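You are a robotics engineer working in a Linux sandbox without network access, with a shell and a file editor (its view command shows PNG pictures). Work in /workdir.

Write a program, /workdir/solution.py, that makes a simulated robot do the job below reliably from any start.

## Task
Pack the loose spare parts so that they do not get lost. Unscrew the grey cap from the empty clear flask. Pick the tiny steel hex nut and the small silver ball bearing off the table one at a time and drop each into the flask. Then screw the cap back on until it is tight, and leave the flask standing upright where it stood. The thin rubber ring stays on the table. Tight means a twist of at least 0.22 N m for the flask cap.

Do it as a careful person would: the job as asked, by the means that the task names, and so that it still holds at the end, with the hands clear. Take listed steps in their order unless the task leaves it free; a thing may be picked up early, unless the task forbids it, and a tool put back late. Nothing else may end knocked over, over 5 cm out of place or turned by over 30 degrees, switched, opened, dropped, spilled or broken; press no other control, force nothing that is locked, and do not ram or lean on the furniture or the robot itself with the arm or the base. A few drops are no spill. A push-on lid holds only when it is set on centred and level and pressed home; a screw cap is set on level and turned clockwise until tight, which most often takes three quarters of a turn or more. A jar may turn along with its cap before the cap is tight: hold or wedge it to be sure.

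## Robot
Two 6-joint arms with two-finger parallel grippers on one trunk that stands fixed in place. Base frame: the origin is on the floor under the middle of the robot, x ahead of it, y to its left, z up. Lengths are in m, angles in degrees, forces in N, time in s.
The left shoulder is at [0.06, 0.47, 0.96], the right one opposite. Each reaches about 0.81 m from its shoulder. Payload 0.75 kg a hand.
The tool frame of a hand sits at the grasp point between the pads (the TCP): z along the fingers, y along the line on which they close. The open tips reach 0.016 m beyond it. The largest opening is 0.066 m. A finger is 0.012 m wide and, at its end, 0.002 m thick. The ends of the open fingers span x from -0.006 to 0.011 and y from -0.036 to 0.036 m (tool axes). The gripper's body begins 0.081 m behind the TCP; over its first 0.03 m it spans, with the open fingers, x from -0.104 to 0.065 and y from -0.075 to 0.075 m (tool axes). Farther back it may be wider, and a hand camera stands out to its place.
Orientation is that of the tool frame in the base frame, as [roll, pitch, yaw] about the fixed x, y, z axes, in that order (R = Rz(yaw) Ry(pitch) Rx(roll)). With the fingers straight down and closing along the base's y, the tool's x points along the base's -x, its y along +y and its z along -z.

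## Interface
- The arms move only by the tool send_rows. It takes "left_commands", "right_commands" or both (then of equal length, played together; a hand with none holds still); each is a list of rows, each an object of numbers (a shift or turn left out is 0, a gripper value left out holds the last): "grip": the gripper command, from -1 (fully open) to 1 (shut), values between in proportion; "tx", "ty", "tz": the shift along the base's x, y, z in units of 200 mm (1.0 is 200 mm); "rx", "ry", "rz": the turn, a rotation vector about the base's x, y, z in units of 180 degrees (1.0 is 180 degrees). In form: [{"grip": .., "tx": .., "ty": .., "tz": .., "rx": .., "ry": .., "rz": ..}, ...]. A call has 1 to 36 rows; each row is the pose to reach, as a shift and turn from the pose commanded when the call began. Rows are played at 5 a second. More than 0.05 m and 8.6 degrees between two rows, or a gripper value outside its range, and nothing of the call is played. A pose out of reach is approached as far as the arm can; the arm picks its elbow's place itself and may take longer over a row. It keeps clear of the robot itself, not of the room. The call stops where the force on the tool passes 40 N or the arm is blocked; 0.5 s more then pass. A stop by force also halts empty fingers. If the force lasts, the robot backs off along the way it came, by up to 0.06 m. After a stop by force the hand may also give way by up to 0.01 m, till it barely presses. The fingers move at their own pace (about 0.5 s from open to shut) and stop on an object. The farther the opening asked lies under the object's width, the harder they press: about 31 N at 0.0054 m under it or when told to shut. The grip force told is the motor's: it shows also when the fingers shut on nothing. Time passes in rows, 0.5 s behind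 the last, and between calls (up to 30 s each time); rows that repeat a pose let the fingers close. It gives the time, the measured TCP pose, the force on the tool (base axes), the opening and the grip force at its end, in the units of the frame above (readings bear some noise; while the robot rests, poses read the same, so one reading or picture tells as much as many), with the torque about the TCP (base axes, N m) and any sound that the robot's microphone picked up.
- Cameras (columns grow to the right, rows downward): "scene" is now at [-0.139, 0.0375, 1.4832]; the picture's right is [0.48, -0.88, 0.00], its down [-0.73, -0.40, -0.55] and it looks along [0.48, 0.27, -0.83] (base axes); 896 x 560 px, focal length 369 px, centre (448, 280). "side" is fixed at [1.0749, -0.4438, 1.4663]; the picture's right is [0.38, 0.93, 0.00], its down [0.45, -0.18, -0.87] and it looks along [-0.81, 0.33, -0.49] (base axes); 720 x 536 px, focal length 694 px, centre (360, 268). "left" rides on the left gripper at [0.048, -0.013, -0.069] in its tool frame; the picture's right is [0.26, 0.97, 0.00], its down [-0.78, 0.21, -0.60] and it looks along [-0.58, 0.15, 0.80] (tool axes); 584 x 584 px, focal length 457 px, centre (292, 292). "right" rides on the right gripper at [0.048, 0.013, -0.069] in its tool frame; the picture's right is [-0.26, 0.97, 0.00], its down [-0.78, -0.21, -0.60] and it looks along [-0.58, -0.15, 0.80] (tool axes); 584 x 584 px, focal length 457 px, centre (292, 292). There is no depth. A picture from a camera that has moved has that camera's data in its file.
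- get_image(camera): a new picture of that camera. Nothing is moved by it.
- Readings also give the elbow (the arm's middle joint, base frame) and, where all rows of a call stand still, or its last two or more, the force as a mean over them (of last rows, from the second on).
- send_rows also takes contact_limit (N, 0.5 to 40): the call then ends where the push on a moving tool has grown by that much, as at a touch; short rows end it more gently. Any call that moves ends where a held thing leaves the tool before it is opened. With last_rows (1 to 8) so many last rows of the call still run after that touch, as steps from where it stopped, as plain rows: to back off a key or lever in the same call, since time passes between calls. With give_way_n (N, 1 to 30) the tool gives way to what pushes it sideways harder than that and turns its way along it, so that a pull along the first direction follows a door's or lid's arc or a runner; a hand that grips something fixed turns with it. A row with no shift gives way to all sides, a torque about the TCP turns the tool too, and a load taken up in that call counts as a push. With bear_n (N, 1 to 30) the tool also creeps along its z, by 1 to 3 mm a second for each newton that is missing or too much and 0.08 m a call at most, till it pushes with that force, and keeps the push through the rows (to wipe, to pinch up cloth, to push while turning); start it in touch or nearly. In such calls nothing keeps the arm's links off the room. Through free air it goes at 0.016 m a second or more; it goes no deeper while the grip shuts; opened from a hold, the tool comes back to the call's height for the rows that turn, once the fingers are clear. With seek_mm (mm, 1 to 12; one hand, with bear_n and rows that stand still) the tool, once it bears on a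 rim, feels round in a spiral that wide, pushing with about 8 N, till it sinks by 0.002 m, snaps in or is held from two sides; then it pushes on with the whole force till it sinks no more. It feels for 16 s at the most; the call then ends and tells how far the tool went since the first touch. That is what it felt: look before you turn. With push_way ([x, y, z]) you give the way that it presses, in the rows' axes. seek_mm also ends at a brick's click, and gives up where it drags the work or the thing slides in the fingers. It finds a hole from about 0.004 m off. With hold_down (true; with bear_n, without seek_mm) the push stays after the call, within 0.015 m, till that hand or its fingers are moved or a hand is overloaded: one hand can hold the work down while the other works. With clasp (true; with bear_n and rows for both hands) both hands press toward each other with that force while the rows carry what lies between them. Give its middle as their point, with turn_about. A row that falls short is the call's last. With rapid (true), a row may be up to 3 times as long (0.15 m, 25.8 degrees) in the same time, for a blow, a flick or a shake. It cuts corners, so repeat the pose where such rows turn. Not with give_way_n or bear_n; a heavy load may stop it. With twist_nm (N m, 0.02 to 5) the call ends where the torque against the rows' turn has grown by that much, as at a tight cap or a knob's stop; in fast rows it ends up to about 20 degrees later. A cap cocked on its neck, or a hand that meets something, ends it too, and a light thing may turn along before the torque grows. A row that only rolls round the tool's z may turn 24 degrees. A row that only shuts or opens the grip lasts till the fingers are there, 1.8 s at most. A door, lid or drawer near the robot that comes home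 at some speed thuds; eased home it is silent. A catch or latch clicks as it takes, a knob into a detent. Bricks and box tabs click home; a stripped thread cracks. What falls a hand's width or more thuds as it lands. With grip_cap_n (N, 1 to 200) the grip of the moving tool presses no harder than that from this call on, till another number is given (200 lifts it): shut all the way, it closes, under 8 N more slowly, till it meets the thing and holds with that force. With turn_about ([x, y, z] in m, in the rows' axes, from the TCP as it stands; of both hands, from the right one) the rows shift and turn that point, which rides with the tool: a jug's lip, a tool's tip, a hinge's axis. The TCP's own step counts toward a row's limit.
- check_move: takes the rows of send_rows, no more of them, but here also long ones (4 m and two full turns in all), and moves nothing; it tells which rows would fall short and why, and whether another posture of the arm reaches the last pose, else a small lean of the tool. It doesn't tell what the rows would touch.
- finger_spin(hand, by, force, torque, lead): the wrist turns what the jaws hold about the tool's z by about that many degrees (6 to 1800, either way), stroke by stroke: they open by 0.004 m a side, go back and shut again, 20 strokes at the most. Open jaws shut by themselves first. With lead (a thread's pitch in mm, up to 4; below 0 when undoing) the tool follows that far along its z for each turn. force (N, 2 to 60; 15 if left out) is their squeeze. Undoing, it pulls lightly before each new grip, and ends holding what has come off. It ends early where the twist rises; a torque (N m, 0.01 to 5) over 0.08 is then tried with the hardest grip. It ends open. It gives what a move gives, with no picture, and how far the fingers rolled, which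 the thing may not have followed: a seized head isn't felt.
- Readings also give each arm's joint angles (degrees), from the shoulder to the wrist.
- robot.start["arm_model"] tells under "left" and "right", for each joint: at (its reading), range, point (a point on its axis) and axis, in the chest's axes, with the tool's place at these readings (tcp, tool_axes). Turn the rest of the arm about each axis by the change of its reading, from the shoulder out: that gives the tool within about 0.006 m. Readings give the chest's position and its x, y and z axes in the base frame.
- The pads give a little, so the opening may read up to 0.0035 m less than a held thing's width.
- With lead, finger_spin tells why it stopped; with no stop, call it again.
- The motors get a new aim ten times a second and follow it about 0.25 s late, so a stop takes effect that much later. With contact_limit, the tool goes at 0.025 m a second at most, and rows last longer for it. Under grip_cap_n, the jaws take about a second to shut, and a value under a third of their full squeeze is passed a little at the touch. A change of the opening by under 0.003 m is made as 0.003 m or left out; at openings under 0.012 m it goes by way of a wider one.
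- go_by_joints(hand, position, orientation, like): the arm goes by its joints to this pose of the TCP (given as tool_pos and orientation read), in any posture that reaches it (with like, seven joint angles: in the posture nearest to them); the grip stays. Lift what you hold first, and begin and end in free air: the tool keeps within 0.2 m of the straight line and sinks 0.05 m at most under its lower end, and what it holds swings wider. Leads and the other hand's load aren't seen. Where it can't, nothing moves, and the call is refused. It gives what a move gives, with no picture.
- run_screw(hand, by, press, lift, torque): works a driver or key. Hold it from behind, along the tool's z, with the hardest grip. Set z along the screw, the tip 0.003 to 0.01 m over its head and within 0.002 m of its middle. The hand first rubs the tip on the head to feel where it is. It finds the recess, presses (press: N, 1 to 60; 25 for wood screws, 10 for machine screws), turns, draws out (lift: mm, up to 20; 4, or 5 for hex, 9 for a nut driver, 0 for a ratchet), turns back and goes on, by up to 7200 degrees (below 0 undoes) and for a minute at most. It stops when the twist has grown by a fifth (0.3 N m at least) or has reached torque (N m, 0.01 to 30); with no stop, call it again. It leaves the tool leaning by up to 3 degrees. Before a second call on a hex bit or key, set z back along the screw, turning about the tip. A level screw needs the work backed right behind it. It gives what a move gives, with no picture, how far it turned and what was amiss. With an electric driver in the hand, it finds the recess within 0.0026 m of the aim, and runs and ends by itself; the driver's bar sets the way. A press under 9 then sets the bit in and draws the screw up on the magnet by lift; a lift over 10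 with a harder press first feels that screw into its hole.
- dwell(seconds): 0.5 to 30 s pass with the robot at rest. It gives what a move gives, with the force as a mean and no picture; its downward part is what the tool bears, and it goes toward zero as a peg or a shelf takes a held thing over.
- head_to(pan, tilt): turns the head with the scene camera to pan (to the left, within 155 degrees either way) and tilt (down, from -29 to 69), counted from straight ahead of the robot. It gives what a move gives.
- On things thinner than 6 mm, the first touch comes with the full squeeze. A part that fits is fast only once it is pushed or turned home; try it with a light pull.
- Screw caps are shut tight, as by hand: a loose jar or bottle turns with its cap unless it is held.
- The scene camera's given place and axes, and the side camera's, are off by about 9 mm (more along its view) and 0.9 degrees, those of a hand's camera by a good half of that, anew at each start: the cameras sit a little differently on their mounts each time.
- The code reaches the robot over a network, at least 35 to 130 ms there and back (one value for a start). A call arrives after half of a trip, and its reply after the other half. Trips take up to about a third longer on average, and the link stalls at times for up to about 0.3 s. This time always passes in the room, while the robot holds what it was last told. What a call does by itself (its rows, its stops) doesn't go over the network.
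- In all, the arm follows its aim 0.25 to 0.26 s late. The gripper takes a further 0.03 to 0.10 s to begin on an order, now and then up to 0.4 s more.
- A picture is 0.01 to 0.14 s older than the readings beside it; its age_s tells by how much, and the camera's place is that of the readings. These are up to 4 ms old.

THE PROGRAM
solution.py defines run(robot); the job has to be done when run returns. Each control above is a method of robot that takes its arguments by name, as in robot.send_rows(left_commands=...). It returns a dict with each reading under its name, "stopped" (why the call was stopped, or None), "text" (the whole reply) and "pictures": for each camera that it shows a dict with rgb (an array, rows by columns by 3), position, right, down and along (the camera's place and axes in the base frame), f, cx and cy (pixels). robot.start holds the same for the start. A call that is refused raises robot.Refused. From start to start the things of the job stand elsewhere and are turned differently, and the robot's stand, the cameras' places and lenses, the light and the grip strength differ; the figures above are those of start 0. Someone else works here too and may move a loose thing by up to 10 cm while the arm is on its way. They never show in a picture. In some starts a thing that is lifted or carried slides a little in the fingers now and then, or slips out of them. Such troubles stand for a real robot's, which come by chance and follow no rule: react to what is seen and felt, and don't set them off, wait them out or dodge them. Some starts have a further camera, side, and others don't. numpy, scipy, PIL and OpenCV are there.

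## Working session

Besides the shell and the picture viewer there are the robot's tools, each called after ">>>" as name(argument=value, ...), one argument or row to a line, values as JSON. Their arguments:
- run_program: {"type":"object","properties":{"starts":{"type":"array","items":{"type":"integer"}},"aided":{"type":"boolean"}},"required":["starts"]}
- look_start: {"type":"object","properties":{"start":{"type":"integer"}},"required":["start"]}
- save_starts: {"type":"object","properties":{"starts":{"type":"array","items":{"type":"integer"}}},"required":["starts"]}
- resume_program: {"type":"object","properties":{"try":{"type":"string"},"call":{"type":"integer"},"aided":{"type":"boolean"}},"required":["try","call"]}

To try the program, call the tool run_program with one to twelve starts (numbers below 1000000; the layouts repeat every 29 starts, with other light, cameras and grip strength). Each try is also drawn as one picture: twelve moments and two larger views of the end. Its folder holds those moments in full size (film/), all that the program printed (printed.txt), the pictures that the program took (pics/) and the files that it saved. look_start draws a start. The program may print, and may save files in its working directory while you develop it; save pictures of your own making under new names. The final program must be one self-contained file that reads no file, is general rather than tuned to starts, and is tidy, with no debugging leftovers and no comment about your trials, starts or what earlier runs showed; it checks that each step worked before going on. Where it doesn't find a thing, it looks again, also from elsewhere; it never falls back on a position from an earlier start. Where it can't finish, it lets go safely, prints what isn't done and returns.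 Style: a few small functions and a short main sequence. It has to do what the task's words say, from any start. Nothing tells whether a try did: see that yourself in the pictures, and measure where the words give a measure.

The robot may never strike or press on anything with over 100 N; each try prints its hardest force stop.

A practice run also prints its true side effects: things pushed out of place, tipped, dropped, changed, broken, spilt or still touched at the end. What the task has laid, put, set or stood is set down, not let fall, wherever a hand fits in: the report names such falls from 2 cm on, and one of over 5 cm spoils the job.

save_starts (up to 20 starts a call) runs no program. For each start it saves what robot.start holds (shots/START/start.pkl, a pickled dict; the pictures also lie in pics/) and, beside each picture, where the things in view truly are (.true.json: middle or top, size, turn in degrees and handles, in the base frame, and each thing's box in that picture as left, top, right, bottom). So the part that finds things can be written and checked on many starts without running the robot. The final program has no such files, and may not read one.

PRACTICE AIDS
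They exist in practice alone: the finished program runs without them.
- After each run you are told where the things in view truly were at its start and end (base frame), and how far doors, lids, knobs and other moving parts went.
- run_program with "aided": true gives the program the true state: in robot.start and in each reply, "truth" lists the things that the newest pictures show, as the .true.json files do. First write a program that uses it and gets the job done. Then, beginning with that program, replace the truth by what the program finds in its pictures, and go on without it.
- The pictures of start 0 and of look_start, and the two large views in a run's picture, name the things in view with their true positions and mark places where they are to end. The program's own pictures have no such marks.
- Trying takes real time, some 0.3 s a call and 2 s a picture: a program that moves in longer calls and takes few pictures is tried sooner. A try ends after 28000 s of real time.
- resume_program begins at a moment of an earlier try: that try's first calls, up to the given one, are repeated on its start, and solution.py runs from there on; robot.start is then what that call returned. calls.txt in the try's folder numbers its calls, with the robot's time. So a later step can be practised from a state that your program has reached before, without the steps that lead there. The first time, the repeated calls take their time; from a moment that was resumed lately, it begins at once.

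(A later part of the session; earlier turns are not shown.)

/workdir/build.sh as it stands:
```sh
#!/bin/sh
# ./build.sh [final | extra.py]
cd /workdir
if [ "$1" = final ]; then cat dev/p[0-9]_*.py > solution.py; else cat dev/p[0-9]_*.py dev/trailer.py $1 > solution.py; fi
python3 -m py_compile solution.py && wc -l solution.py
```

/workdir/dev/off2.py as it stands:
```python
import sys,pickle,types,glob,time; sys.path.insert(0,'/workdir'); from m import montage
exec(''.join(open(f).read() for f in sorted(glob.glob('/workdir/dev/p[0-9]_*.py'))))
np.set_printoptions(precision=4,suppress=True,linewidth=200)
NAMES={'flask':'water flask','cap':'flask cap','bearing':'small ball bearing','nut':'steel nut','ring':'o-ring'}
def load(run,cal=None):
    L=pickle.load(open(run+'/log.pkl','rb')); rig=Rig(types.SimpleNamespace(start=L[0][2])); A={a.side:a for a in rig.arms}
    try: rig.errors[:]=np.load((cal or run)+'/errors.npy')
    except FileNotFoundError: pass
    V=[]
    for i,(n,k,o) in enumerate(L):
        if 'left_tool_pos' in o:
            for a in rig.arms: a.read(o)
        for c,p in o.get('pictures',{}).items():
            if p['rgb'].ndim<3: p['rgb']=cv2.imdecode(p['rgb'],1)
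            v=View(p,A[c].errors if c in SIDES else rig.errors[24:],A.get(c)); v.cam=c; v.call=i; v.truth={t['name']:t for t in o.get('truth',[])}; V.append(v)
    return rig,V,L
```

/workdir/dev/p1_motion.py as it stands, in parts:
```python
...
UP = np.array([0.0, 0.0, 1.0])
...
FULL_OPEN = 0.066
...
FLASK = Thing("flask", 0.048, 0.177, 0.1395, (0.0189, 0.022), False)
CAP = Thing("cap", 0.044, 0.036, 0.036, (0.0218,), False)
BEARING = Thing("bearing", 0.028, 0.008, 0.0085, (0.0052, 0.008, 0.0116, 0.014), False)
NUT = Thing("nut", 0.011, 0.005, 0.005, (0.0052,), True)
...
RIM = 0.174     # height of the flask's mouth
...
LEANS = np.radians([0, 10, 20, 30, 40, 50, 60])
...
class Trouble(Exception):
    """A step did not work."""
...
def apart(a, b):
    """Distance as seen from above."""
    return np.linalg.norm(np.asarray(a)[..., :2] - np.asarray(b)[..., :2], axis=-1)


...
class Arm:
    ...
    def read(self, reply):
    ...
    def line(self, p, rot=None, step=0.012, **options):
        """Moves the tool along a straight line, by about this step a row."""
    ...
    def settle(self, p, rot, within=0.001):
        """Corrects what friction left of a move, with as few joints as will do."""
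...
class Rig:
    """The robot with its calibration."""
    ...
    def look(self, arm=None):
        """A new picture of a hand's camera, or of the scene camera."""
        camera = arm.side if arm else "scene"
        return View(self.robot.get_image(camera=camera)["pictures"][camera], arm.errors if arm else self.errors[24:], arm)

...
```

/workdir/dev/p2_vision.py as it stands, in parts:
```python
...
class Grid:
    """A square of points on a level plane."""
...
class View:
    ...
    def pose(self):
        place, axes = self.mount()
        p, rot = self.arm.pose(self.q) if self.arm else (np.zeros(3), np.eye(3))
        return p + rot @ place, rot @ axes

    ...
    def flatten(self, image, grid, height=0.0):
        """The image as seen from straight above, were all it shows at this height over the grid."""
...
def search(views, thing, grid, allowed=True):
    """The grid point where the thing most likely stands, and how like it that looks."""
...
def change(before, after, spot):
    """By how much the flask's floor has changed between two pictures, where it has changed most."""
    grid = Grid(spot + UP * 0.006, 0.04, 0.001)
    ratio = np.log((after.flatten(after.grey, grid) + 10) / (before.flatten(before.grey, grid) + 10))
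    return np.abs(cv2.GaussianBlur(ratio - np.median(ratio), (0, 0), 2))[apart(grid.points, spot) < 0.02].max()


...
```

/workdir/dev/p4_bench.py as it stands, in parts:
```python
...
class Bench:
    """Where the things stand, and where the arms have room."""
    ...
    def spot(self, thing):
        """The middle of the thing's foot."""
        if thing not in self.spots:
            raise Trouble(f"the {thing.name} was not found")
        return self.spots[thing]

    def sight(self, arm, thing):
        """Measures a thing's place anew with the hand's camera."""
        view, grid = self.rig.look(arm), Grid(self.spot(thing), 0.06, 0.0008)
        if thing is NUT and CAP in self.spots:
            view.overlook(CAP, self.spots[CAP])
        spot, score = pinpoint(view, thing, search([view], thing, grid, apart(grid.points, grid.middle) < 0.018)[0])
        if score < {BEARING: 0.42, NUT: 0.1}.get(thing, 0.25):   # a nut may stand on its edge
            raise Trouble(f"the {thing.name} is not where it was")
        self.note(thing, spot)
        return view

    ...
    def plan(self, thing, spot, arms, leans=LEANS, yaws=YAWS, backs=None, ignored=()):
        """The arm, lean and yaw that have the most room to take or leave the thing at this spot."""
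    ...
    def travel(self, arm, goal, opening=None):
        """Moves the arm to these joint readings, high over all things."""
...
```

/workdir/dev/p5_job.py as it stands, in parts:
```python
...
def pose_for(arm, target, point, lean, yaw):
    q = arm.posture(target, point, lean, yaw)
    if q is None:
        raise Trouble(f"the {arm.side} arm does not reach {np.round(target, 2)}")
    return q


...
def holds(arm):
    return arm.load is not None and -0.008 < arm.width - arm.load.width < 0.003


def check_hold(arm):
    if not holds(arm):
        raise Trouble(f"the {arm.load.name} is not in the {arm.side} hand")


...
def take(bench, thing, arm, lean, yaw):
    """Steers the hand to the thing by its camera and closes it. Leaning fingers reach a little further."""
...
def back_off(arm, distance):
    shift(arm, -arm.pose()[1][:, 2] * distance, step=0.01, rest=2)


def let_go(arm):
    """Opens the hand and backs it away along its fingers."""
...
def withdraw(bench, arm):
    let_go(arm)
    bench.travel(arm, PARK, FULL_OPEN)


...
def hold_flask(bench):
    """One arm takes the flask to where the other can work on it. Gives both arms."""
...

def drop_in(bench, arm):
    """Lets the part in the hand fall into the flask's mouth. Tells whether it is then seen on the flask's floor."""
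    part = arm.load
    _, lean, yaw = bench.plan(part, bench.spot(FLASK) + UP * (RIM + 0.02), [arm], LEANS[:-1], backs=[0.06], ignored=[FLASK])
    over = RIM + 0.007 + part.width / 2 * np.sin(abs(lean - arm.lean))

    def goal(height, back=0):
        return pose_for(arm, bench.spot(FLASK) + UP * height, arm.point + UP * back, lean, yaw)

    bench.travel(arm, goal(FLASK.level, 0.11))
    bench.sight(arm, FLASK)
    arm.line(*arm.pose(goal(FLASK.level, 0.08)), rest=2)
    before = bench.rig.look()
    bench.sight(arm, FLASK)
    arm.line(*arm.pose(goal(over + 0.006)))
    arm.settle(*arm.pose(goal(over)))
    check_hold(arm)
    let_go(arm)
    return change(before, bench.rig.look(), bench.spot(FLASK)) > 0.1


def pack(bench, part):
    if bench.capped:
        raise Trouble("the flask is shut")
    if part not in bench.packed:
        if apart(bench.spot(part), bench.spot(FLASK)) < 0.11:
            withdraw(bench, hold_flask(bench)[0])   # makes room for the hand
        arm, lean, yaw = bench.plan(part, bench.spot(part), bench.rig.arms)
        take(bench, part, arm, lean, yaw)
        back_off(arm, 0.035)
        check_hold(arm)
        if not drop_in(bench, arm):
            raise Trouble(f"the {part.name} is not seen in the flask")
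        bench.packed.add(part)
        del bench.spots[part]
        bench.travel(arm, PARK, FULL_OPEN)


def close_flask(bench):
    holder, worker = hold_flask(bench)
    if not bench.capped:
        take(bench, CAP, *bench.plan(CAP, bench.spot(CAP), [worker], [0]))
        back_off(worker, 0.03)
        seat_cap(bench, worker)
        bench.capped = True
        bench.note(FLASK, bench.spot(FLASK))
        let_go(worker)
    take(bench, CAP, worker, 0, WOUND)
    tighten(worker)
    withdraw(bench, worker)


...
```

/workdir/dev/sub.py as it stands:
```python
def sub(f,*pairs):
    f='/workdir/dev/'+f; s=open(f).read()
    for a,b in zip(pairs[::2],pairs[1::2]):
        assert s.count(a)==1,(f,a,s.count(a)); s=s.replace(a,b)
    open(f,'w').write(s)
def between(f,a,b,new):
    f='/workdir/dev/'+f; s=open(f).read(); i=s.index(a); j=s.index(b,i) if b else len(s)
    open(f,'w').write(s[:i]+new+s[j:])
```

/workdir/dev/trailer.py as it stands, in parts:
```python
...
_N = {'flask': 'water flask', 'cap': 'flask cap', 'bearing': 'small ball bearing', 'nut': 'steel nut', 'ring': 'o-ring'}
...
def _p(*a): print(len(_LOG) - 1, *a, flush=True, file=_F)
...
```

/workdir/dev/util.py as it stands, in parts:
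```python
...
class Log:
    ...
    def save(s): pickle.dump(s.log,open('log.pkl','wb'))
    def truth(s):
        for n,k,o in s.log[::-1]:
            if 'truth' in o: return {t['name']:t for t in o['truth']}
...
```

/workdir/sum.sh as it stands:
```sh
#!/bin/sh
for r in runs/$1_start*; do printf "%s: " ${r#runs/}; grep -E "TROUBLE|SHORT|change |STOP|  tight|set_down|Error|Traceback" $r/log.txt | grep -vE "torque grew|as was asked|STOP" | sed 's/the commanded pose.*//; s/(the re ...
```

```bash
cd /workdir; python3 - <<'E'
import glob,re,numpy as np
for name in 'flask','cap','bearing','nut':
    s=[]
    for f in sorted(glob.glob('runs/02[1257]_*/log.txt')):
        for l in open(f):
            m=re.search(r'pin . '+name+r' \[.*?\] (\S+) off \[(.*)\]',l)
            if m: s.append((float(m.group(1)),np.hypot(*map(float,m.group(2).split()[:2])),f[5:-8],l.split()[0]))
    s.sort(); print(name,len(s),'good:',[(a,c,d) for a,b,c,d in s if b<14][:6],'\n   bad:',[(a,round(b)) for a,b,c,d in s if b>=14][-8:])
E
cat > dev/t27.py <<'E'
exec(open('dev/off2.py').read())
for run in sorted(glob.glob('runs/02[57]_*')):
    rig,V,L=load(run); S=pickle.load(open(run+'/states.pkl','rb'))[0]; out=[]
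    for l in open(run+'/log.txt'):
        if 'change' in l:
            c=int(l.split()[0]); a,b=[v for v in V if v.cam=='scene' and v.call<=c][-2:]; spot=S[c]['spots']['flask']
            grid = Grid(spot + UP * 0.006, 0.04, 0.001)
            ratio = np.log((b.flatten(b.grey, grid) + 10) / (a.flatten(a.grey, grid) + 10)); m=np.abs(cv2.GaussianBlur(ratio - np.median(ratio), (0, 0), 2)); d=apart(grid.points,spot)
            out.append(np.array([m[d<r].max() for r in (.02,.017,.015,.013)]).round(2))
    print(run[5:],*out,flush=True)
E
python3 dev/t27.py
```

```text
flask 571 good: [(0.25, '027_start66', '218'), (0.27, '022_start28', '151'), (0.29, '022_start32', '146'), (0.29, '027_start75', '154'), (0.31, '021_start12', '149'), (0.31, '027_start66', '287')] 
   bad: [(0.0, 84), (0.0, 84)]
cap 506 good: [(0.14, '027_start73', '148'), (0.16, '025_start52', '144'), (0.16, '025_start52', '147'), (0.16, '022_start33', '194'), (0.16, '025_start58', '345'), (0.17, '021_start8', '158')] 
   bad: []
bearing 108 good: [(0.59, '022_start42', '101'), (0.6, '025_start61', '103'), (0.61, '022_start26', '108'), (0.61, '022_start33', '146'), (0.61, '025_start56', '106'), (0.62, '027_start74', '116')] 
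   bad: [(0.02, 95), (0.03, 110), (0.05, 37), (0.06, 50)]
nut 139 good: [(0.22, '025_start58', '172'), (0.22, '025_start58', '129'), (0.22, '025_start58', '215'), (0.23, '025_start58', '258'), (0.43, '027_start70', '97'), (0.43, '022_start32', '80')] 
   bad: [(0.0, 159), (0.0, 458), (-0.0, 540), (0.02, 74), (0.08, 76), (0.09, 86), (0.11, 37), (0.15, 61)]
025_start52 [0.61 0.61 0.61 0.61] [0.71 0.71 0.71 0.67]
025_start53 [0.54 0.54 0.54 0.54] [0.57 0.57 0.57 0.57]
025_start54 [0.52 0.52 0.52 0.52] [1.12 1.12 1.12 1.12]
025_start55 [0.39 0.39 0.39 0.39] [0.53 0.53 0.53 0.52]
025_start56 [0.62 0.62 0.62 0.62] [0.94 0.94 0.94 0.94]
025_start57 [0.49 0.49 0.49 0.49] [0.92 0.92 0.92 0.92]
025_start58 [0.9 0.9 0.9 0.9]
025_start59 [0.5 0.5 0.5 0.5] [1.05 1.05 1.05 1.05]
025_start60 [0.5  0.5  0.5  0.47] [0.91 0.91 0.91 0.91]
025_start61 [0.35 0.35 0.35 0.35] [0.56 0.56 0.56 0.56]
025_start62 [0.36 0.36 0.36 0.34] [0.57 0.57 0.57 0.57]
025_start63 [0.65 0.65 0.65 0.65] [0.87 0.87 0.87 0.87]
027_start64 [0.61 0.61 0.61 0.61] [0.92 0.92 0.92 0.92]
027_start65 [0.72 0.72 0.72 0.72] [1.02 1.02 1.02 1.02]
027_start66 [0.45 0.45 0.45 0.45] [0.68 0.68 0.68 0.68]
027_start67 [0.93 0.93 0.93 0.93] [0.84 0.84 0.84 0.83]
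027_start68 [0.47 0.47 0.47 0.47] [0.89 0.89 0.89 0.89]
027_start69 [0.91 0.91 0.91 0.91]
027_start70 [0.3 0.3 0.3 0.3] [0.64 0.64 0.64 0.64]
027_start71 [0.56 0.56 0.56 0.56] [1.07 1.07 1.07 1.07]
027_start72 [0.52 0.33 0.18 0.09] [0.87 0.87 0.87 0.87]
027_start73 [0.48 0.48 0.48 0.48] [0.71 0.71 0.71 0.71]
027_start74 [0.57 0.57 0.57 0.57] [0.58 0.58 0.58 0.58]
027_start75 [0.48 0.48 0.48 0.48] [0.68 0.68 0.68 0.67]
```

```bash
cd /workdir; grep -E "pin . flask.*\] -?0.0" runs/02[1257]_*/log.txt | cut -c1-140; python3 - <<'E'
exec(open('dev/sub.py').read())
sub('p4_bench.py','{BEARING: 0.42, NUT: 0.1}.get(thing, 0.25):   # a nut may stand on its edge','{BEARING: 0.42, CAP: 0.25, FLASK: 0.15, NUT: 0.1}[thing]:   # the nut may stand on its edge')
sub('p2_vision.py','[apart(grid.points, spot) < 0.02].max()','[apart(grid.points, spot) < 0.017].max()')
between('p5_job.py','def drop_in(','def close_flask(','''def drop_in(bench, arm):
    """Lifts the part in the hand and lets it fall into the flask's mouth."""
    back_off(arm, 0.035)
    check_hold(arm)
    _, lean, yaw = bench.plan(arm.load, bench.spot(FLASK) + UP * (RIM + 0.02), [arm], LEANS[:-1], backs=[0.06], ignored=[FLASK])
    over = RIM + 0.007 + arm.load.width / 2 * np.sin(abs(lean - arm.lean))

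    def goal(height, back=0):
        return pose_for(arm, bench.spot(FLASK) + UP * height, arm.point + UP * back, lean, yaw)

    bench.travel(arm, goal(FLASK.level, 0.11))
    bench.sight(arm, FLASK)
    arm.line(*arm.pose(goal(FLASK.level, 0.08)), rest=2)
    bench.sight(arm, FLASK)
    arm.line(*arm.pose(goal(over + 0.006)))
    arm.settle(*arm.pose(goal(over)))
    let_go(arm)


def pack(bench, part):
    """Puts the part into the flask, and sees that it then lies on the flask's floor."""
    if bench.capped:
        raise Trouble("the flask is shut")
    if apart(bench.spot(part), bench.spot(FLASK)) < 0.11:
        withdraw(bench, hold_flask(bench)[0])   # makes room for the hand
    before, (arm, lean, yaw) = bench.rig.look(), bench.plan(part, bench.spot(part), bench.rig.arms)
    take(bench, part, arm, lean, yaw)
    try:
        drop_in(bench, arm)
    except Trouble as trouble:   # a part that slips out may still fall into the flask
        print(trouble)
    clear_hands(bench)
    if change(before, bench.rig.look(), bench.spot(FLASK)) < 0.15:
        raise Trouble(f"the {part.name} is not seen in the flask")
    bench.packed.add(part)
    del bench.spots[part]


''')
E
grep -n "recover" dev/p*.py dev/trailer.py | cut -c1-120; cat dev/sub.py
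```

```text
runs/022_start27/log.txt:42   pin l flask [ 0.2889 -0.1216  0.7983] 0.00 off [-56.1 -62.6  -1.7] tilt 0
runs/022_start27/log.txt:84   pin l flask [ 0.2901 -0.1228  0.7984] 0.00 off [-54.9 -63.8  -1.6] tilt 0
dev/p5_job.py:284:def recover(bench):
dev/p5_job.py:297:                recover(bench)
dev/p5_job.py:314:            recover(bench)
dev/trailer.py:56:for _n in 'open_flask pack close_flask bring_home recover put_down carry withdraw'.split():
def sub(f,*pairs):
    f='/workdir/dev/'+f; s=open(f).read()
    for a,b in zip(pairs[::2],pairs[1::2]):
        assert s.count(a)==1,(f,a,s.count(a)); s=s.replace(a,b)
    open(f,'w').write(s)
def between(f,a,b,new):
    f='/workdir/dev/'+f; s=open(f).read(); i=s.index(a); j=s.index(b,i) if b else len(s)
    open(f,'w').write(s[:i]+new+s[j:])
```

```bash
cd /workdir; python3 - <<'E'
exec(open('dev/sub.py').read())
sub('p5_job.py','''def drop_in(bench, arm):
    """Lifts the part in the hand and lets it fall into the flask's mouth."""''','''def bring_over_mouth(bench, arm):
    """Lifts the part in the hand and holds it just over the flask's mouth."""''',
'''    arm.settle(*arm.pose(goal(over)))
    let_go(arm)
''','''    arm.settle(*arm.pose(goal(over)))
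''','''    """Puts the part into the flask, and''','''    """Drops the part into the flask, and''','''        drop_in(bench, arm)
    except Trouble as trouble:   # a part that slips out may still fall into the flask
        print(trouble)
    clear_hands(bench)
''','''        bring_over_mouth(bench, arm)
    except Trouble:
        if holds(arm):
            raise
        print(f"the {part.name} slipped out of the fingers")   # it may have fallen into the flask all the same
    withdraw(bench, arm)
''')
E
cat > dev/x2.py <<'E'
# rehearsal of a lost load: the fingers are opened in the middle of a travel
import zlib as _z
def _MAIN(robot):
    seed=_z.crc32(robot.start['pictures']['scene']['rgb'].tobytes()); rng=np.random.default_rng(seed)
    part={NUT:rng.uniform(0.2,1),BEARING:rng.uniform(0.2,1)}; armed=[None]
    old=Bench.travel
    def travel(b,arm,*a,**k):
        if arm.load in part: armed[0]=arm.load
        return old(b,arm,*a,**k)
    Bench.travel=travel
    oldcall=Rig.call
    def call(rig,name,**k):
        if armed[0] and name=='send_rows':
            th=armed[0]; armed[0]=None; key=next(x for x in k if x.endswith('commands')); rows=k[key]; n=int(part.pop(th)*len(rows)); rows[n]['grip']=1-2*(th.width+.008)/FULL_OPEN
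            k[key]=rows[:n+3]; _p('!! TROUBLE injected',th.name,n,len(rows)); oldcall(rig,name,**k); oldcall(rig,'dwell',seconds=2); rig.robot.get_image(camera='scene')
            t=_T[_N[th.name]]; _p('!! TROUBLE landed',t['centre'],t['tilt']); raise Trouble('injected')
        return oldcall(rig,name,**k)
    Rig.call=call
    _RUN(robot)
E
./build.sh dev/x2.py
```

```text
1062 solution.py
```

>>> run_program(
  starts=[1,2,3,4,5,6,7,9,13,15,17,19],
  aided=true,
)

```text
start 1: the program ran to its end; ended at 443 s after 251 calls; force stops 0; side effects: none; picture: runs/028_start1/film.png
truly, at the start (base frame, m): water flask middle [0.361, -0.082, 0.887], turned -31.0 degrees; small ball bearing middle [0.439, 0.104, 0.804], turned -131.0 degrees; steel nut middle [0.474, -0.184, 0.802], turned -97.0 degrees; flask cap middle [0.361, -0.082, 0.959], turned -31.0 degrees; o-ring middle [0.525, -0.3, 0.801], turned -90.0 degrees
truly, at the end (base frame, m): water flask middle [0.357, -0.073, 0.887], turned -27.0 degrees; small ball bearing middle [0.32, -0.044, 0.804], turned -177.0 degrees; steel nut middle [0.354, -0.062, 0.809], turned 42.0 degrees; flask cap middle [0.357, -0.073, 0.96], turned 28.0 degrees
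the nut slipped out of the fingers
the nut is not seen in the flask; looking again
the bearing slipped out of the fingers
The job is done.

start 2: the program ran to its end; ended at 930 s after 478 calls; force stops 2, the hardest at 40 N; side effects: none; picture: runs/028_start2/film.png
truly, at the start (base frame, m): water flask middle [0.486, 0.02, 0.887], turned -140.0 degrees; small ball bearing middle [0.422, 0.181, 0.804], turned -90.0 degrees; steel nut middle [0.616, -0.118, 0.802], turned 68.0 degrees; flask cap middle [0.486, 0.02, 0.959], turned -140.0 degrees
truly, at the end (base frame, m): water flask middle [0.486, 0.016, 0.887], turned -137.0 degrees; small ball bearing middle [0.489, 0.021, 0.818], turned 86.0 degrees; steel nut middle [0.476, 0.026, 0.806], turned 63.0 degrees
the nut slipped out of the fingers
the nut is not seen in the flask; looking again
the nut is not in the right hand; looking again
the nut is not in the right hand; looking again
the bearing slipped out of the fingers
the bearing is not seen in the flask; looking again
The job is done.

start 3: the program ran to its end; ended at 452 s after 234 calls; force stops 0; side effects: none; picture: runs/028_start3/film.png
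truly, at the start (base frame, m): water flask middle [0.305, 0.009, 0.887], turned 33.0 degrees; small ball bearing middle [0.321, 0.111, 0.804], turned -81.0 degrees; steel nut middle [0.419, -0.213, 0.802], turned 40.0 degrees; flask cap middle [0.305, 0.009, 0.959], turned 33.0 degrees; o-ring middle [0.486, -0.25, 0.801], turned -90.0 degrees
truly, at the end (base frame, m): water flask middle [0.303, 0.011, 0.887], turned 33.0 degrees; small ball bearing middle [0.304, 0.016, 0.808], turned 148.0 degrees; steel nut middle [0.302, -0.004, 0.806], turned 153.0 degrees
the nut slipped out of the fingers
the bearing slipped out of the fingers
the bearing is not seen in the flask; looking again
The job is done.

start 4: the program ran to its end; ended at 543 s after 302 calls; force stops 0; side effects: none; picture: runs/028_start4/film.png
truly, at the start (base frame, m): water flask middle [0.263, 0.017, 0.887], turned 155.0 degrees; small ball bearing middle [0.278, 0.235, 0.804], turned 87.0 degrees; steel nut middle [0.35, -0.153, 0.802], turned -85.0 degrees; flask cap middle [0.263, 0.017, 0.959], turned 155.0 degrees
truly, at the end (base frame, m): water flask middle [0.261, 0.014, 0.887], turned 156.0 degrees; small ball bearing middle [0.258, 0.009, 0.808], turned -27.0 degrees; steel nut middle [0.264, 0.028, 0.806], turned -69.0 degrees
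the nut slipped out of the fingers
the nut is not seen in the flask; looking again
the bearing slipped out of the fingers
the bearing is not seen in the flask; looking again
The job is done.

start 5: the program ran to its end; ended at 591 s after 321 calls; force stops 0; side effects: none; picture: runs/028_start5/film.png
truly, at the start (base frame, m): water flask middle [0.604, -0.107, 0.887], turned -172.0 degrees; small ball bearing middle [0.512, 0.113, 0.804], turned -37.0 degrees; steel nut middle [0.659, -0.201, 0.802], turned 126.0 degrees; flask cap middle [0.604, -0.107, 0.959], turned -172.0 degrees
truly, at the end (base frame, m): water flask middle [0.603, -0.113, 0.887], turned -176.0 degrees; small ball bearing middle [0.603, -0.113, 0.808], turned 48.0 degrees; steel nut middle [0.596, -0.128, 0.809], turned 157.0 degrees
the nut slipped out of the fingers
the nut is not seen in the flask; looking again
the bearing slipped out of the fingers
the bearing is not seen in the flask; looking again
The job is done.

start 6: the program ran to its end; ended at 533 s after 297 calls; force stops 0; side effects: none; picture: runs/028_start6/film.png
truly, at the start (base frame, m): water flask middle [0.421, 0.093, 0.887], turned 176.0 degrees; small ball bearing middle [0.456, 0.207, 0.804], turned 90.0 degrees; steel nut middle [0.511, -0.067, 0.802], turned -60.0 degrees; flask cap middle [0.421, 0.093, 0.959], turned 176.0 degrees
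truly, at the end (base frame, m): water flask middle [0.423, 0.092, 0.887], turned 176.0 degrees; small ball bearing middle [0.417, 0.093, 0.808], turned -116.0 degrees; steel nut middle [0.437, 0.097, 0.806], turned 161.0 degrees; flask cap middle [0.423, 0.092, 0.96], turned -126.0 degrees
the nut slipped out of the fingers
the nut is not seen in the flask; looking again
the bearing slipped out of the fingers
the bearing is not seen in the flask; looking again
The job is done.

start 7: the program ran to its end; ended at 597 s after 325 calls; force stops 0; side effects: none; picture: runs/028_start7/film.png
truly, at the start (base frame, m): water flask middle [0.488, -0.111, 0.887], turned -176.0 degrees; small ball bearing middle [0.343, 0.007, 0.804], turned 14.0 degrees; steel nut middle [0.55, -0.207, 0.802], turned -137.0 degrees; flask cap middle [0.488, -0.111, 0.959], turned -176.0 degrees
truly, at the end (base frame, m): water flask middle [0.49, -0.11, 0.887], turned -174.0 degrees; small ball bearing middle [0.492, -0.11, 0.818], turned 13.0 degrees; steel nut middle [0.499, -0.12, 0.809], turned -8.0 degrees
the nut slipped out of the fingers
the nut is not seen in the flask; looking again
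the bearing slipped out of the fingers
the bearing is not seen in the flask; looking again
The job is done.

start 9: the program ran to its end; ended at 699 s after 376 calls; force stops 0; side effects: none; picture: runs/028_start9/film.png
truly, at the start (base frame, m): water flask middle [0.287, 0.209, 0.887], turned 4.0 degrees; small ball bearing middle [0.37, 0.299, 0.804], turned -10.0 degrees; steel nut middle [0.458, -0.042, 0.802], turned -35.0 degrees; flask cap middle [0.287, 0.209, 0.959], turned 4.0 degrees
truly, at the end (base frame, m): water flask middle [0.285, 0.207, 0.887], turned 6.0 degrees; small ball bearing middle [0.288, 0.201, 0.815], turned -87.0 degrees; steel nut middle [0.294, 0.196, 0.809], turned -19.0 degrees; flask cap middle [0.285, 0.207, 0.96], turned 62.0 degrees
truly, parts that move: second fan switch turns from -9 (shut) to 9 (open) degrees: -9 at the start, -9 to -9 on the way, -9 at the end; second belt advance button slides from 0 (shut) to 5 (open) mm: -0 at the start, -0 to -0 on the way, -0 at the end
the nut slipped out of the fingers
the nut is not seen in the flask; looking again
the nut is not in the right hand; looking again
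the bearing slipped out of the fingers
the bearing is not seen in the flask; looking again
The job is done.

start 13: the program ran to its end; ended at 686 s after 366 calls; force stops 2, the hardest at 40 N; side effects: none; picture: runs/028_start13/film.png
truly, at the start (base frame, m): water flask middle [0.265, -0.089, 0.887], turned -106.0 degrees; small ball bearing middle [0.245, 0.017, 0.804], turned -169.0 degrees; steel nut middle [0.294, -0.206, 0.802], turned -83.0 degrees; flask cap middle [0.265, -0.089, 0.959], turned -106.0 degrees; o-ring middle [0.466, -0.3, 0.801], turned -90.0 degrees
truly, at the end (base frame, m): water flask middle [0.264, -0.089, 0.887], turned -106.0 degrees; small ball bearing middle [0.263, -0.083, 0.808], turned 110.0 degrees; steel nut middle [0.266, -0.103, 0.806], turned -3.0 degrees; flask cap middle [0.264, -0.089, 0.96], turned -20.0 degrees; o-ring middle [0.466, -0.3, 0.801], turned -90.0 degrees
the nut is not where it was; looking again
the nut slipped out of the fingers
the nut is not seen in the flask; looking again
the nut is not in the right hand; looking again
the bearing slipped out of the fingers
The job is done.

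start 15: the program ran to its end; ended at 588 s after 320 calls; force stops 0; side effects: none; picture: runs/028_start15/film.png
truly, at the start (base frame, m): water flask middle [0.327, 0.024, 0.887], turned -91.0 degrees; small ball bearing middle [0.468, 0.178, 0.804], turned 152.0 degrees; steel nut middle [0.53, -0.155, 0.802], turned 16.0 degrees; flask cap middle [0.327, 0.024, 0.959], turned -91.0 degrees
truly, at the end (base frame, m): water flask middle [0.327, 0.02, 0.887], turned -92.0 degrees; small ball bearing middle [0.33, 0.019, 0.808], turned 128.0 degrees; steel nut middle [0.315, 0.009, 0.809], turned -46.0 degrees
the nut slipped out of the fingers
the nut is not seen in the flask; looking again
the bearing slipped out of the fingers
the bearing is not seen in the flask; looking again
The job is done.

start 17: the program ran to its end; ended at 570 s after 315 calls; force stops 0; side effects: none; picture: runs/028_start17/film.png
truly, at the start (base frame, m): water flask middle [0.41, -0.027, 0.887], turned -108.0 degrees; small ball bearing middle [0.334, 0.208, 0.804], turned 121.0 degrees; steel nut middle [0.466, -0.155, 0.802], turned -172.0 degrees; flask cap middle [0.41, -0.027, 0.959], turned -108.0 degrees
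truly, at the end (base frame, m): water flask middle [0.41, -0.026, 0.887], turned -107.0 degrees; small ball bearing middle [0.404, -0.023, 0.808], turned 70.0 degrees; steel nut middle [0.423, -0.032, 0.809], turned -158.0 degrees
the nut slipped out of the fingers
the nut is not seen in the flask; looking again
the bearing slipped out of the fingers
the bearing is not seen in the flask; looking again
The job is done.

start 19: the program ran to its end; ended at 769 s after 419 calls; force stops 1, the hardest at 40 N; side effects: none; picture: runs/028_start19/film.png
truly, at the start (base frame, m): water flask middle [0.45, 0.058, 0.887], turned -100.0 degrees; small ball bearing middle [0.365, 0.184, 0.804], turned 26.0 degrees; steel nut middle [0.615, -0.08, 0.802], turned 154.0 degrees; flask cap middle [0.45, 0.058, 0.959], turned -100.0 degrees
truly, at the end (base frame, m): water flask middle [0.446, 0.063, 0.887], turned -96.0 degrees; small ball bearing middle [0.445, 0.061, 0.811], turned 126.0 degrees; steel nut middle [0.447, 0.077, 0.806], turned -120.0 degrees
the nut is not where it was; looking again
the nut slipped out of the fingers
the bearing slipped out of the fingers
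the bearing is not seen in the flask; looking again
no hand has room for the bearing at [ 0.43 -0.14  0.8 ]; looking again
no hand has room for the bearing at [ 0.43 -0.14  0.8 ]; looking again
The job is done.
```

```bash
cd /workdir; ./sum.sh 028 | sed 's/[0-9]* !! injected;//g; s/[0-9]* !! the [a-z]* is not seen in the flask;//g; s/[0-9]* sd [-0-9.]*;//g; s/SHORT[^;]*;/SHORT;/g'; grep -n "change\|landed" runs/028_start1/log.txt
```

```text
028_start1: 41 SHORT;89 !! injected nut 3 15;92 !! landed [0.519, -0.156, 0.802] 180;95 ch 0.010;156 ch 0.757;169 !! injected bearing 12 13;172 !! landed [0.32, -0.044, 0.804] 180;175 ch 0.224;241 tw -0.46;
028_start13: 84 !! the nut is not where it was;132 !! the right arm row 1 (right hand): 40 N ;136 !! injected nut 10 17;139 !! landed [0.337, -0.154, 0.802] 0;142 ch 0.019;199 !! no hand has room for the nut at [ 0.34 -0.15 0.8 ];204 !! the right arm row 1 (right hand): 40 N ;207 !! the nut is not in the right hand;281 ch 0.400;291 !! injected bearing 18 19;294 !! landed [0.319, -0.073, 0.808] 180;297 ch 0.913;356 tw -0.46;
028_start15: 49 !! the right arm row 3 (right hand): the held thing left the tool; ;88 !! injected nut 13 18;91 !! landed [0.369, 0.055, 0.805] 90;94 ch 0.016;172 ch 1.064;185 !! injected bearing 4 16;188 !! landed [0.476, 0.176, 0.804] 0;191 ch 0.059;252 ch 1.072;310 tw -0.46;
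028_start17: 91 !! injected nut 14 18;94 !! landed [0.518, -0.168, 0.802] 0;97 ch 0.005;162 ch 0.327;173 !! injected bearing 16 18;176 !! landed [0.301, -0.032, 0.804] 180;179 ch 0.007;255 ch 0.381;305 tw -0.46;
028_start19: 49 !! the left arm row 5 (left hand): the held thing left the tool; ;82 !! the nut is not where it was;134 !! injected nut 17 20;137 !! landed [0.374, -0.129, 0.809] 90;140 ch 0.513;152 !! injected bearing 12 18;155 !! landed [0.431, -0.134, 0.804] 180;158 ch 0.055;215 !! no hand has room for the bearing at [ 0.43 -0.14 0.8 ];269 !! no hand has room for the bearing at [ 0.43 -0.14 0.8 ];327 !! the right arm row 1 (right hand): 40 N ;342 ch 0.641;408 tw -0.45;
028_start2: 86 !! injected nut 15 18;89 !! landed [0.307, 0.047, 0.802] 0;92 ch 0.013;150 !! no hand has room for the nut at [0.31 0.05 0.8 ];157 !! the nut is not in the right hand;212 !! no hand has room for the nut at [0.31 0.05 0.8 ];219 !! the right arm row 1 (right hand): 40 N ;222 !! the nut is not in the right hand;298 ch 0.392;327 !! injected bearing 11 19;330 !! landed [0.387, 0.112, 0.804] 180;333 ch 0.016;394 !! the left arm row 1 (left hand): 40 N ;409 ch 0.946;468 tw -0.49;
028_start3: 90 !! injected nut 21 23;93 !! landed [0.34, -0.112, 0.806] 0;96 ch 0.421;106 !! injected bearing 9 15;109 !! landed [0.333, 0.025, 0.804] 0;112 ch 0.012;173 ch 0.930;223 tw -0.51;
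028_start4: 90 !! injected nut 4 16;93 !! landed [0.368, -0.123, 0.802] 0;96 ch 0.014;160 ch 0.375;171 !! injected bearing 3 15;174 !! landed [0.29, 0.218, 0.804] 180;177 ch 0.018;239 ch 0.823;292 tw -0.50;
028_start5: 85 !! injected nut 14 22;88 !! landed [0.5, 0.02, 0.802] 180;91 ch 0.007;151 ch 0.508;164 !! injected bearing 7 16;167 !! landed [0.473, 0.124, 0.804] 0;170 ch 0.008;245 ch 0.635;311 tw -0.47;
028_start6: 85 !! injected nut 5 18;88 !! landed [0.5, -0.093, 0.802] 0;91 ch 0.018;155 ch 0.359;169 !! injected bearing 4 15;172 !! landed [0.457, 0.204, 0.804] 180;175 ch 0.015;240 ch 0.689;287 tw -0.48;
028_start7: 86 !! injected nut 8 15;89 !! landed [0.48, -0.168, 0.802] 0;92 ch 0.012;151 !! no hand has room for the nut at [ 0.49 -0.17 0.8 ];170 ch 0.467;181 !! injected bearing 4 14;184 !! landed [0.346, 0.014, 0.804] 180;187 ch 0.015;253 ch 0.697;315 tw -0.45;
028_start9: 87 !! injected nut 12 19;90 !! landed [0.328, 0.106, 0.805] 90;93 ch 0.007;154 !! the nut is not in the right hand;232 ch 0.452;244 !! injected bearing 13 18;247 !! landed [0.406, 0.185, 0.804] 0;250 ch 0.015;312 ch 0.651;366 tw -0.52;
65:92 !! TROUBLE landed [0.519, -0.156, 0.802] 180
69:95   change 0.010
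105:156   change 0.757
120:172 !! TROUBLE landed [0.32, -0.044, 0.804] 180
124:175   change 0.224
```

```bash
cd /workdir; cat > dev/t28.py <<'E'
exec(open('dev/off2.py').read())
from PIL import Image
rows=[]
for arg in sys.argv[1:]:
    run,c=arg.split(':'); c=int(c); run='runs/'+run
    rig,V,L=load(run); S=pickle.load(open(run+'/states.pkl','rb'))[0]; txt=open(run+'/log.txt').read().split('\n')
    k=max(int(l.split()[0]) for l in txt if 'plan' in l and int(l.split()[0])<c and [v for v in V if v.call==int(l.split()[0]) and v.cam=='scene' and L[v.call][0]=='get_image'])
    a=[v for v in V if v.cam=='scene' and v.call==k][0]; b=[v for v in V if v.cam=='scene' and v.call==c][0]; spot=S[c]['spots']['flask']
    grid = Grid(spot + UP * 0.006, 0.06, 0.0004); A,B=[v.flatten(v.grey,grid) for v in (a,b)]
    r=np.log((B+10)/(A+10)); m=np.abs(cv2.GaussianBlur(r-np.median(r),(0,0),5))
    ims=[np.uint8(np.clip(x,0,255)) for x in (A,B,m*400)]
    for im in ims: cv2.circle(im,(150,150),42,255,1)
    print(arg,k,spot,a.truth.get('water flask',{}).get('centre'),b.truth.get('water flask',{}).get('centre'))
    rows.append(np.hstack(ims))
Image.fromarray(np.vstack(rows)).save('v/a.png')
E
python3 dev/t28.py 028_start1:175 028_start15:191 028_start19:158 028_start17:162
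```

```text
028_start1:175 157 [ 0.3524 -0.1007  0.7971] [0.352, -0.106, 0.887] [0.352, -0.107, 0.887]
028_start15:191 173 [0.3323 0.1503 0.7991] [0.34, 0.149, 0.887] [0.34, 0.149, 0.887]
028_start19:158 141 [ 0.382  -0.1368  0.8   ] [0.386, -0.131, 0.887] [0.386, -0.131, 0.887]
028_start17:162 138 [ 0.3388 -0.097   0.7982] [0.336, -0.092, 0.887] [0.336, -0.092, 0.887]
```

View /workdir/v/a.png

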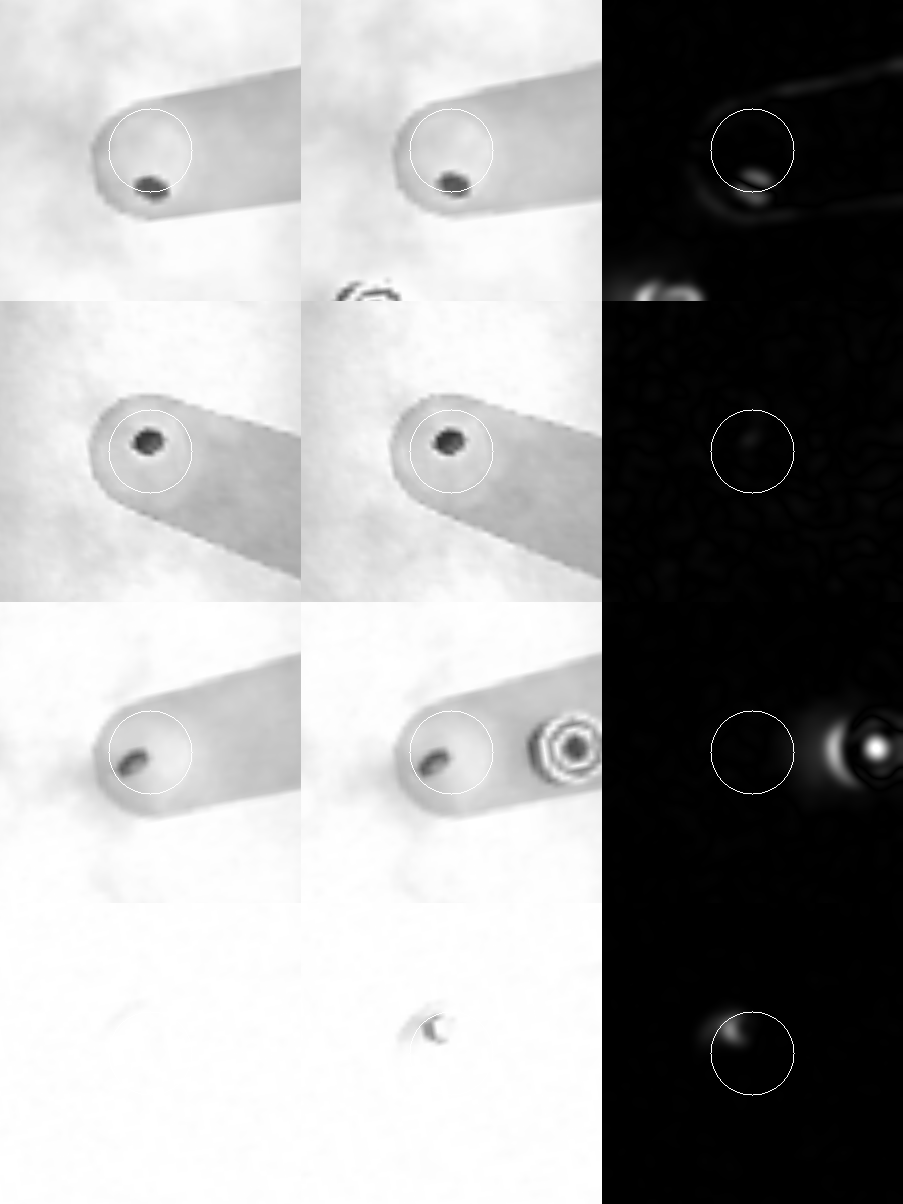

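```bash
cd /workdir; cat > dev/t27.py <<'E'
exec(open('dev/off2.py').read())
res={}
for run in sorted(glob.glob('runs/02[12578]_*')):
    try: rig,V,L=load(run)
    except Exception as e: continue
    S=pickle.load(open(run+'/states.pkl','rb'))[0]; part=None
    for l in open(run+'/log.txt'):
        if '==pack' in l: part=l.split()[2]
        if 'change' in l:
            c=int(l.split()[0]); a,b=[v for v in V if v.cam=='scene' and v.call<=c and L[v.call][0]=='get_image'][-2:]; spot=S[c]['spots']['flask']
            T={}; [T.update({t['name']:t for t in o.get('truth',[])}) for n,k,o in L[:c+1]]
            inside=apart(np.array(T[NAMES[part]]['centre']),np.array(T['water flask']['centre']))<.024
            grid = Grid(spot + UP * 0.006, 0.05, 0.001); d=apart(grid.points,spot)
            ratio = np.log((b.flatten(b.grey, grid) + 10) / (a.flatten(a.grey, grid) + 10)); ratio-=np.median(ratio)
            w=dict(nut=11,bearing=28)[part]
            vals=[(-cv2.GaussianBlur(ratio,(0,0),s))[d<r].max() for s,r in ((w/4,(23-w/2)/1e3),(w/5,(23-w/2)/1e3),(w/3,(23-w/2)/1e3))]
            res.setdefault((part,bool(inside)),[]).append((*np.round(vals,3).tolist(),run[5:]))
for k,v in res.items():
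    v.sort(reverse=not k[1]); print(k,len(v)); [print('   ',x) for x in v[:5]]
E
python3 dev/t27.py
```

```text
Traceback (most recent call last):
  File "/workdir/dev/t27.py", line 10, in <module>
    c=int(l.split()[0]); a,b=[v for v in V if v.cam=='scene' and v.call<=c and L[v.call][0]=='get_image'][-2:]; spot=S[c]['spots']['flask']
                         ^^^
ValueError: not enough values to unpack (expected 2, got 1)
```

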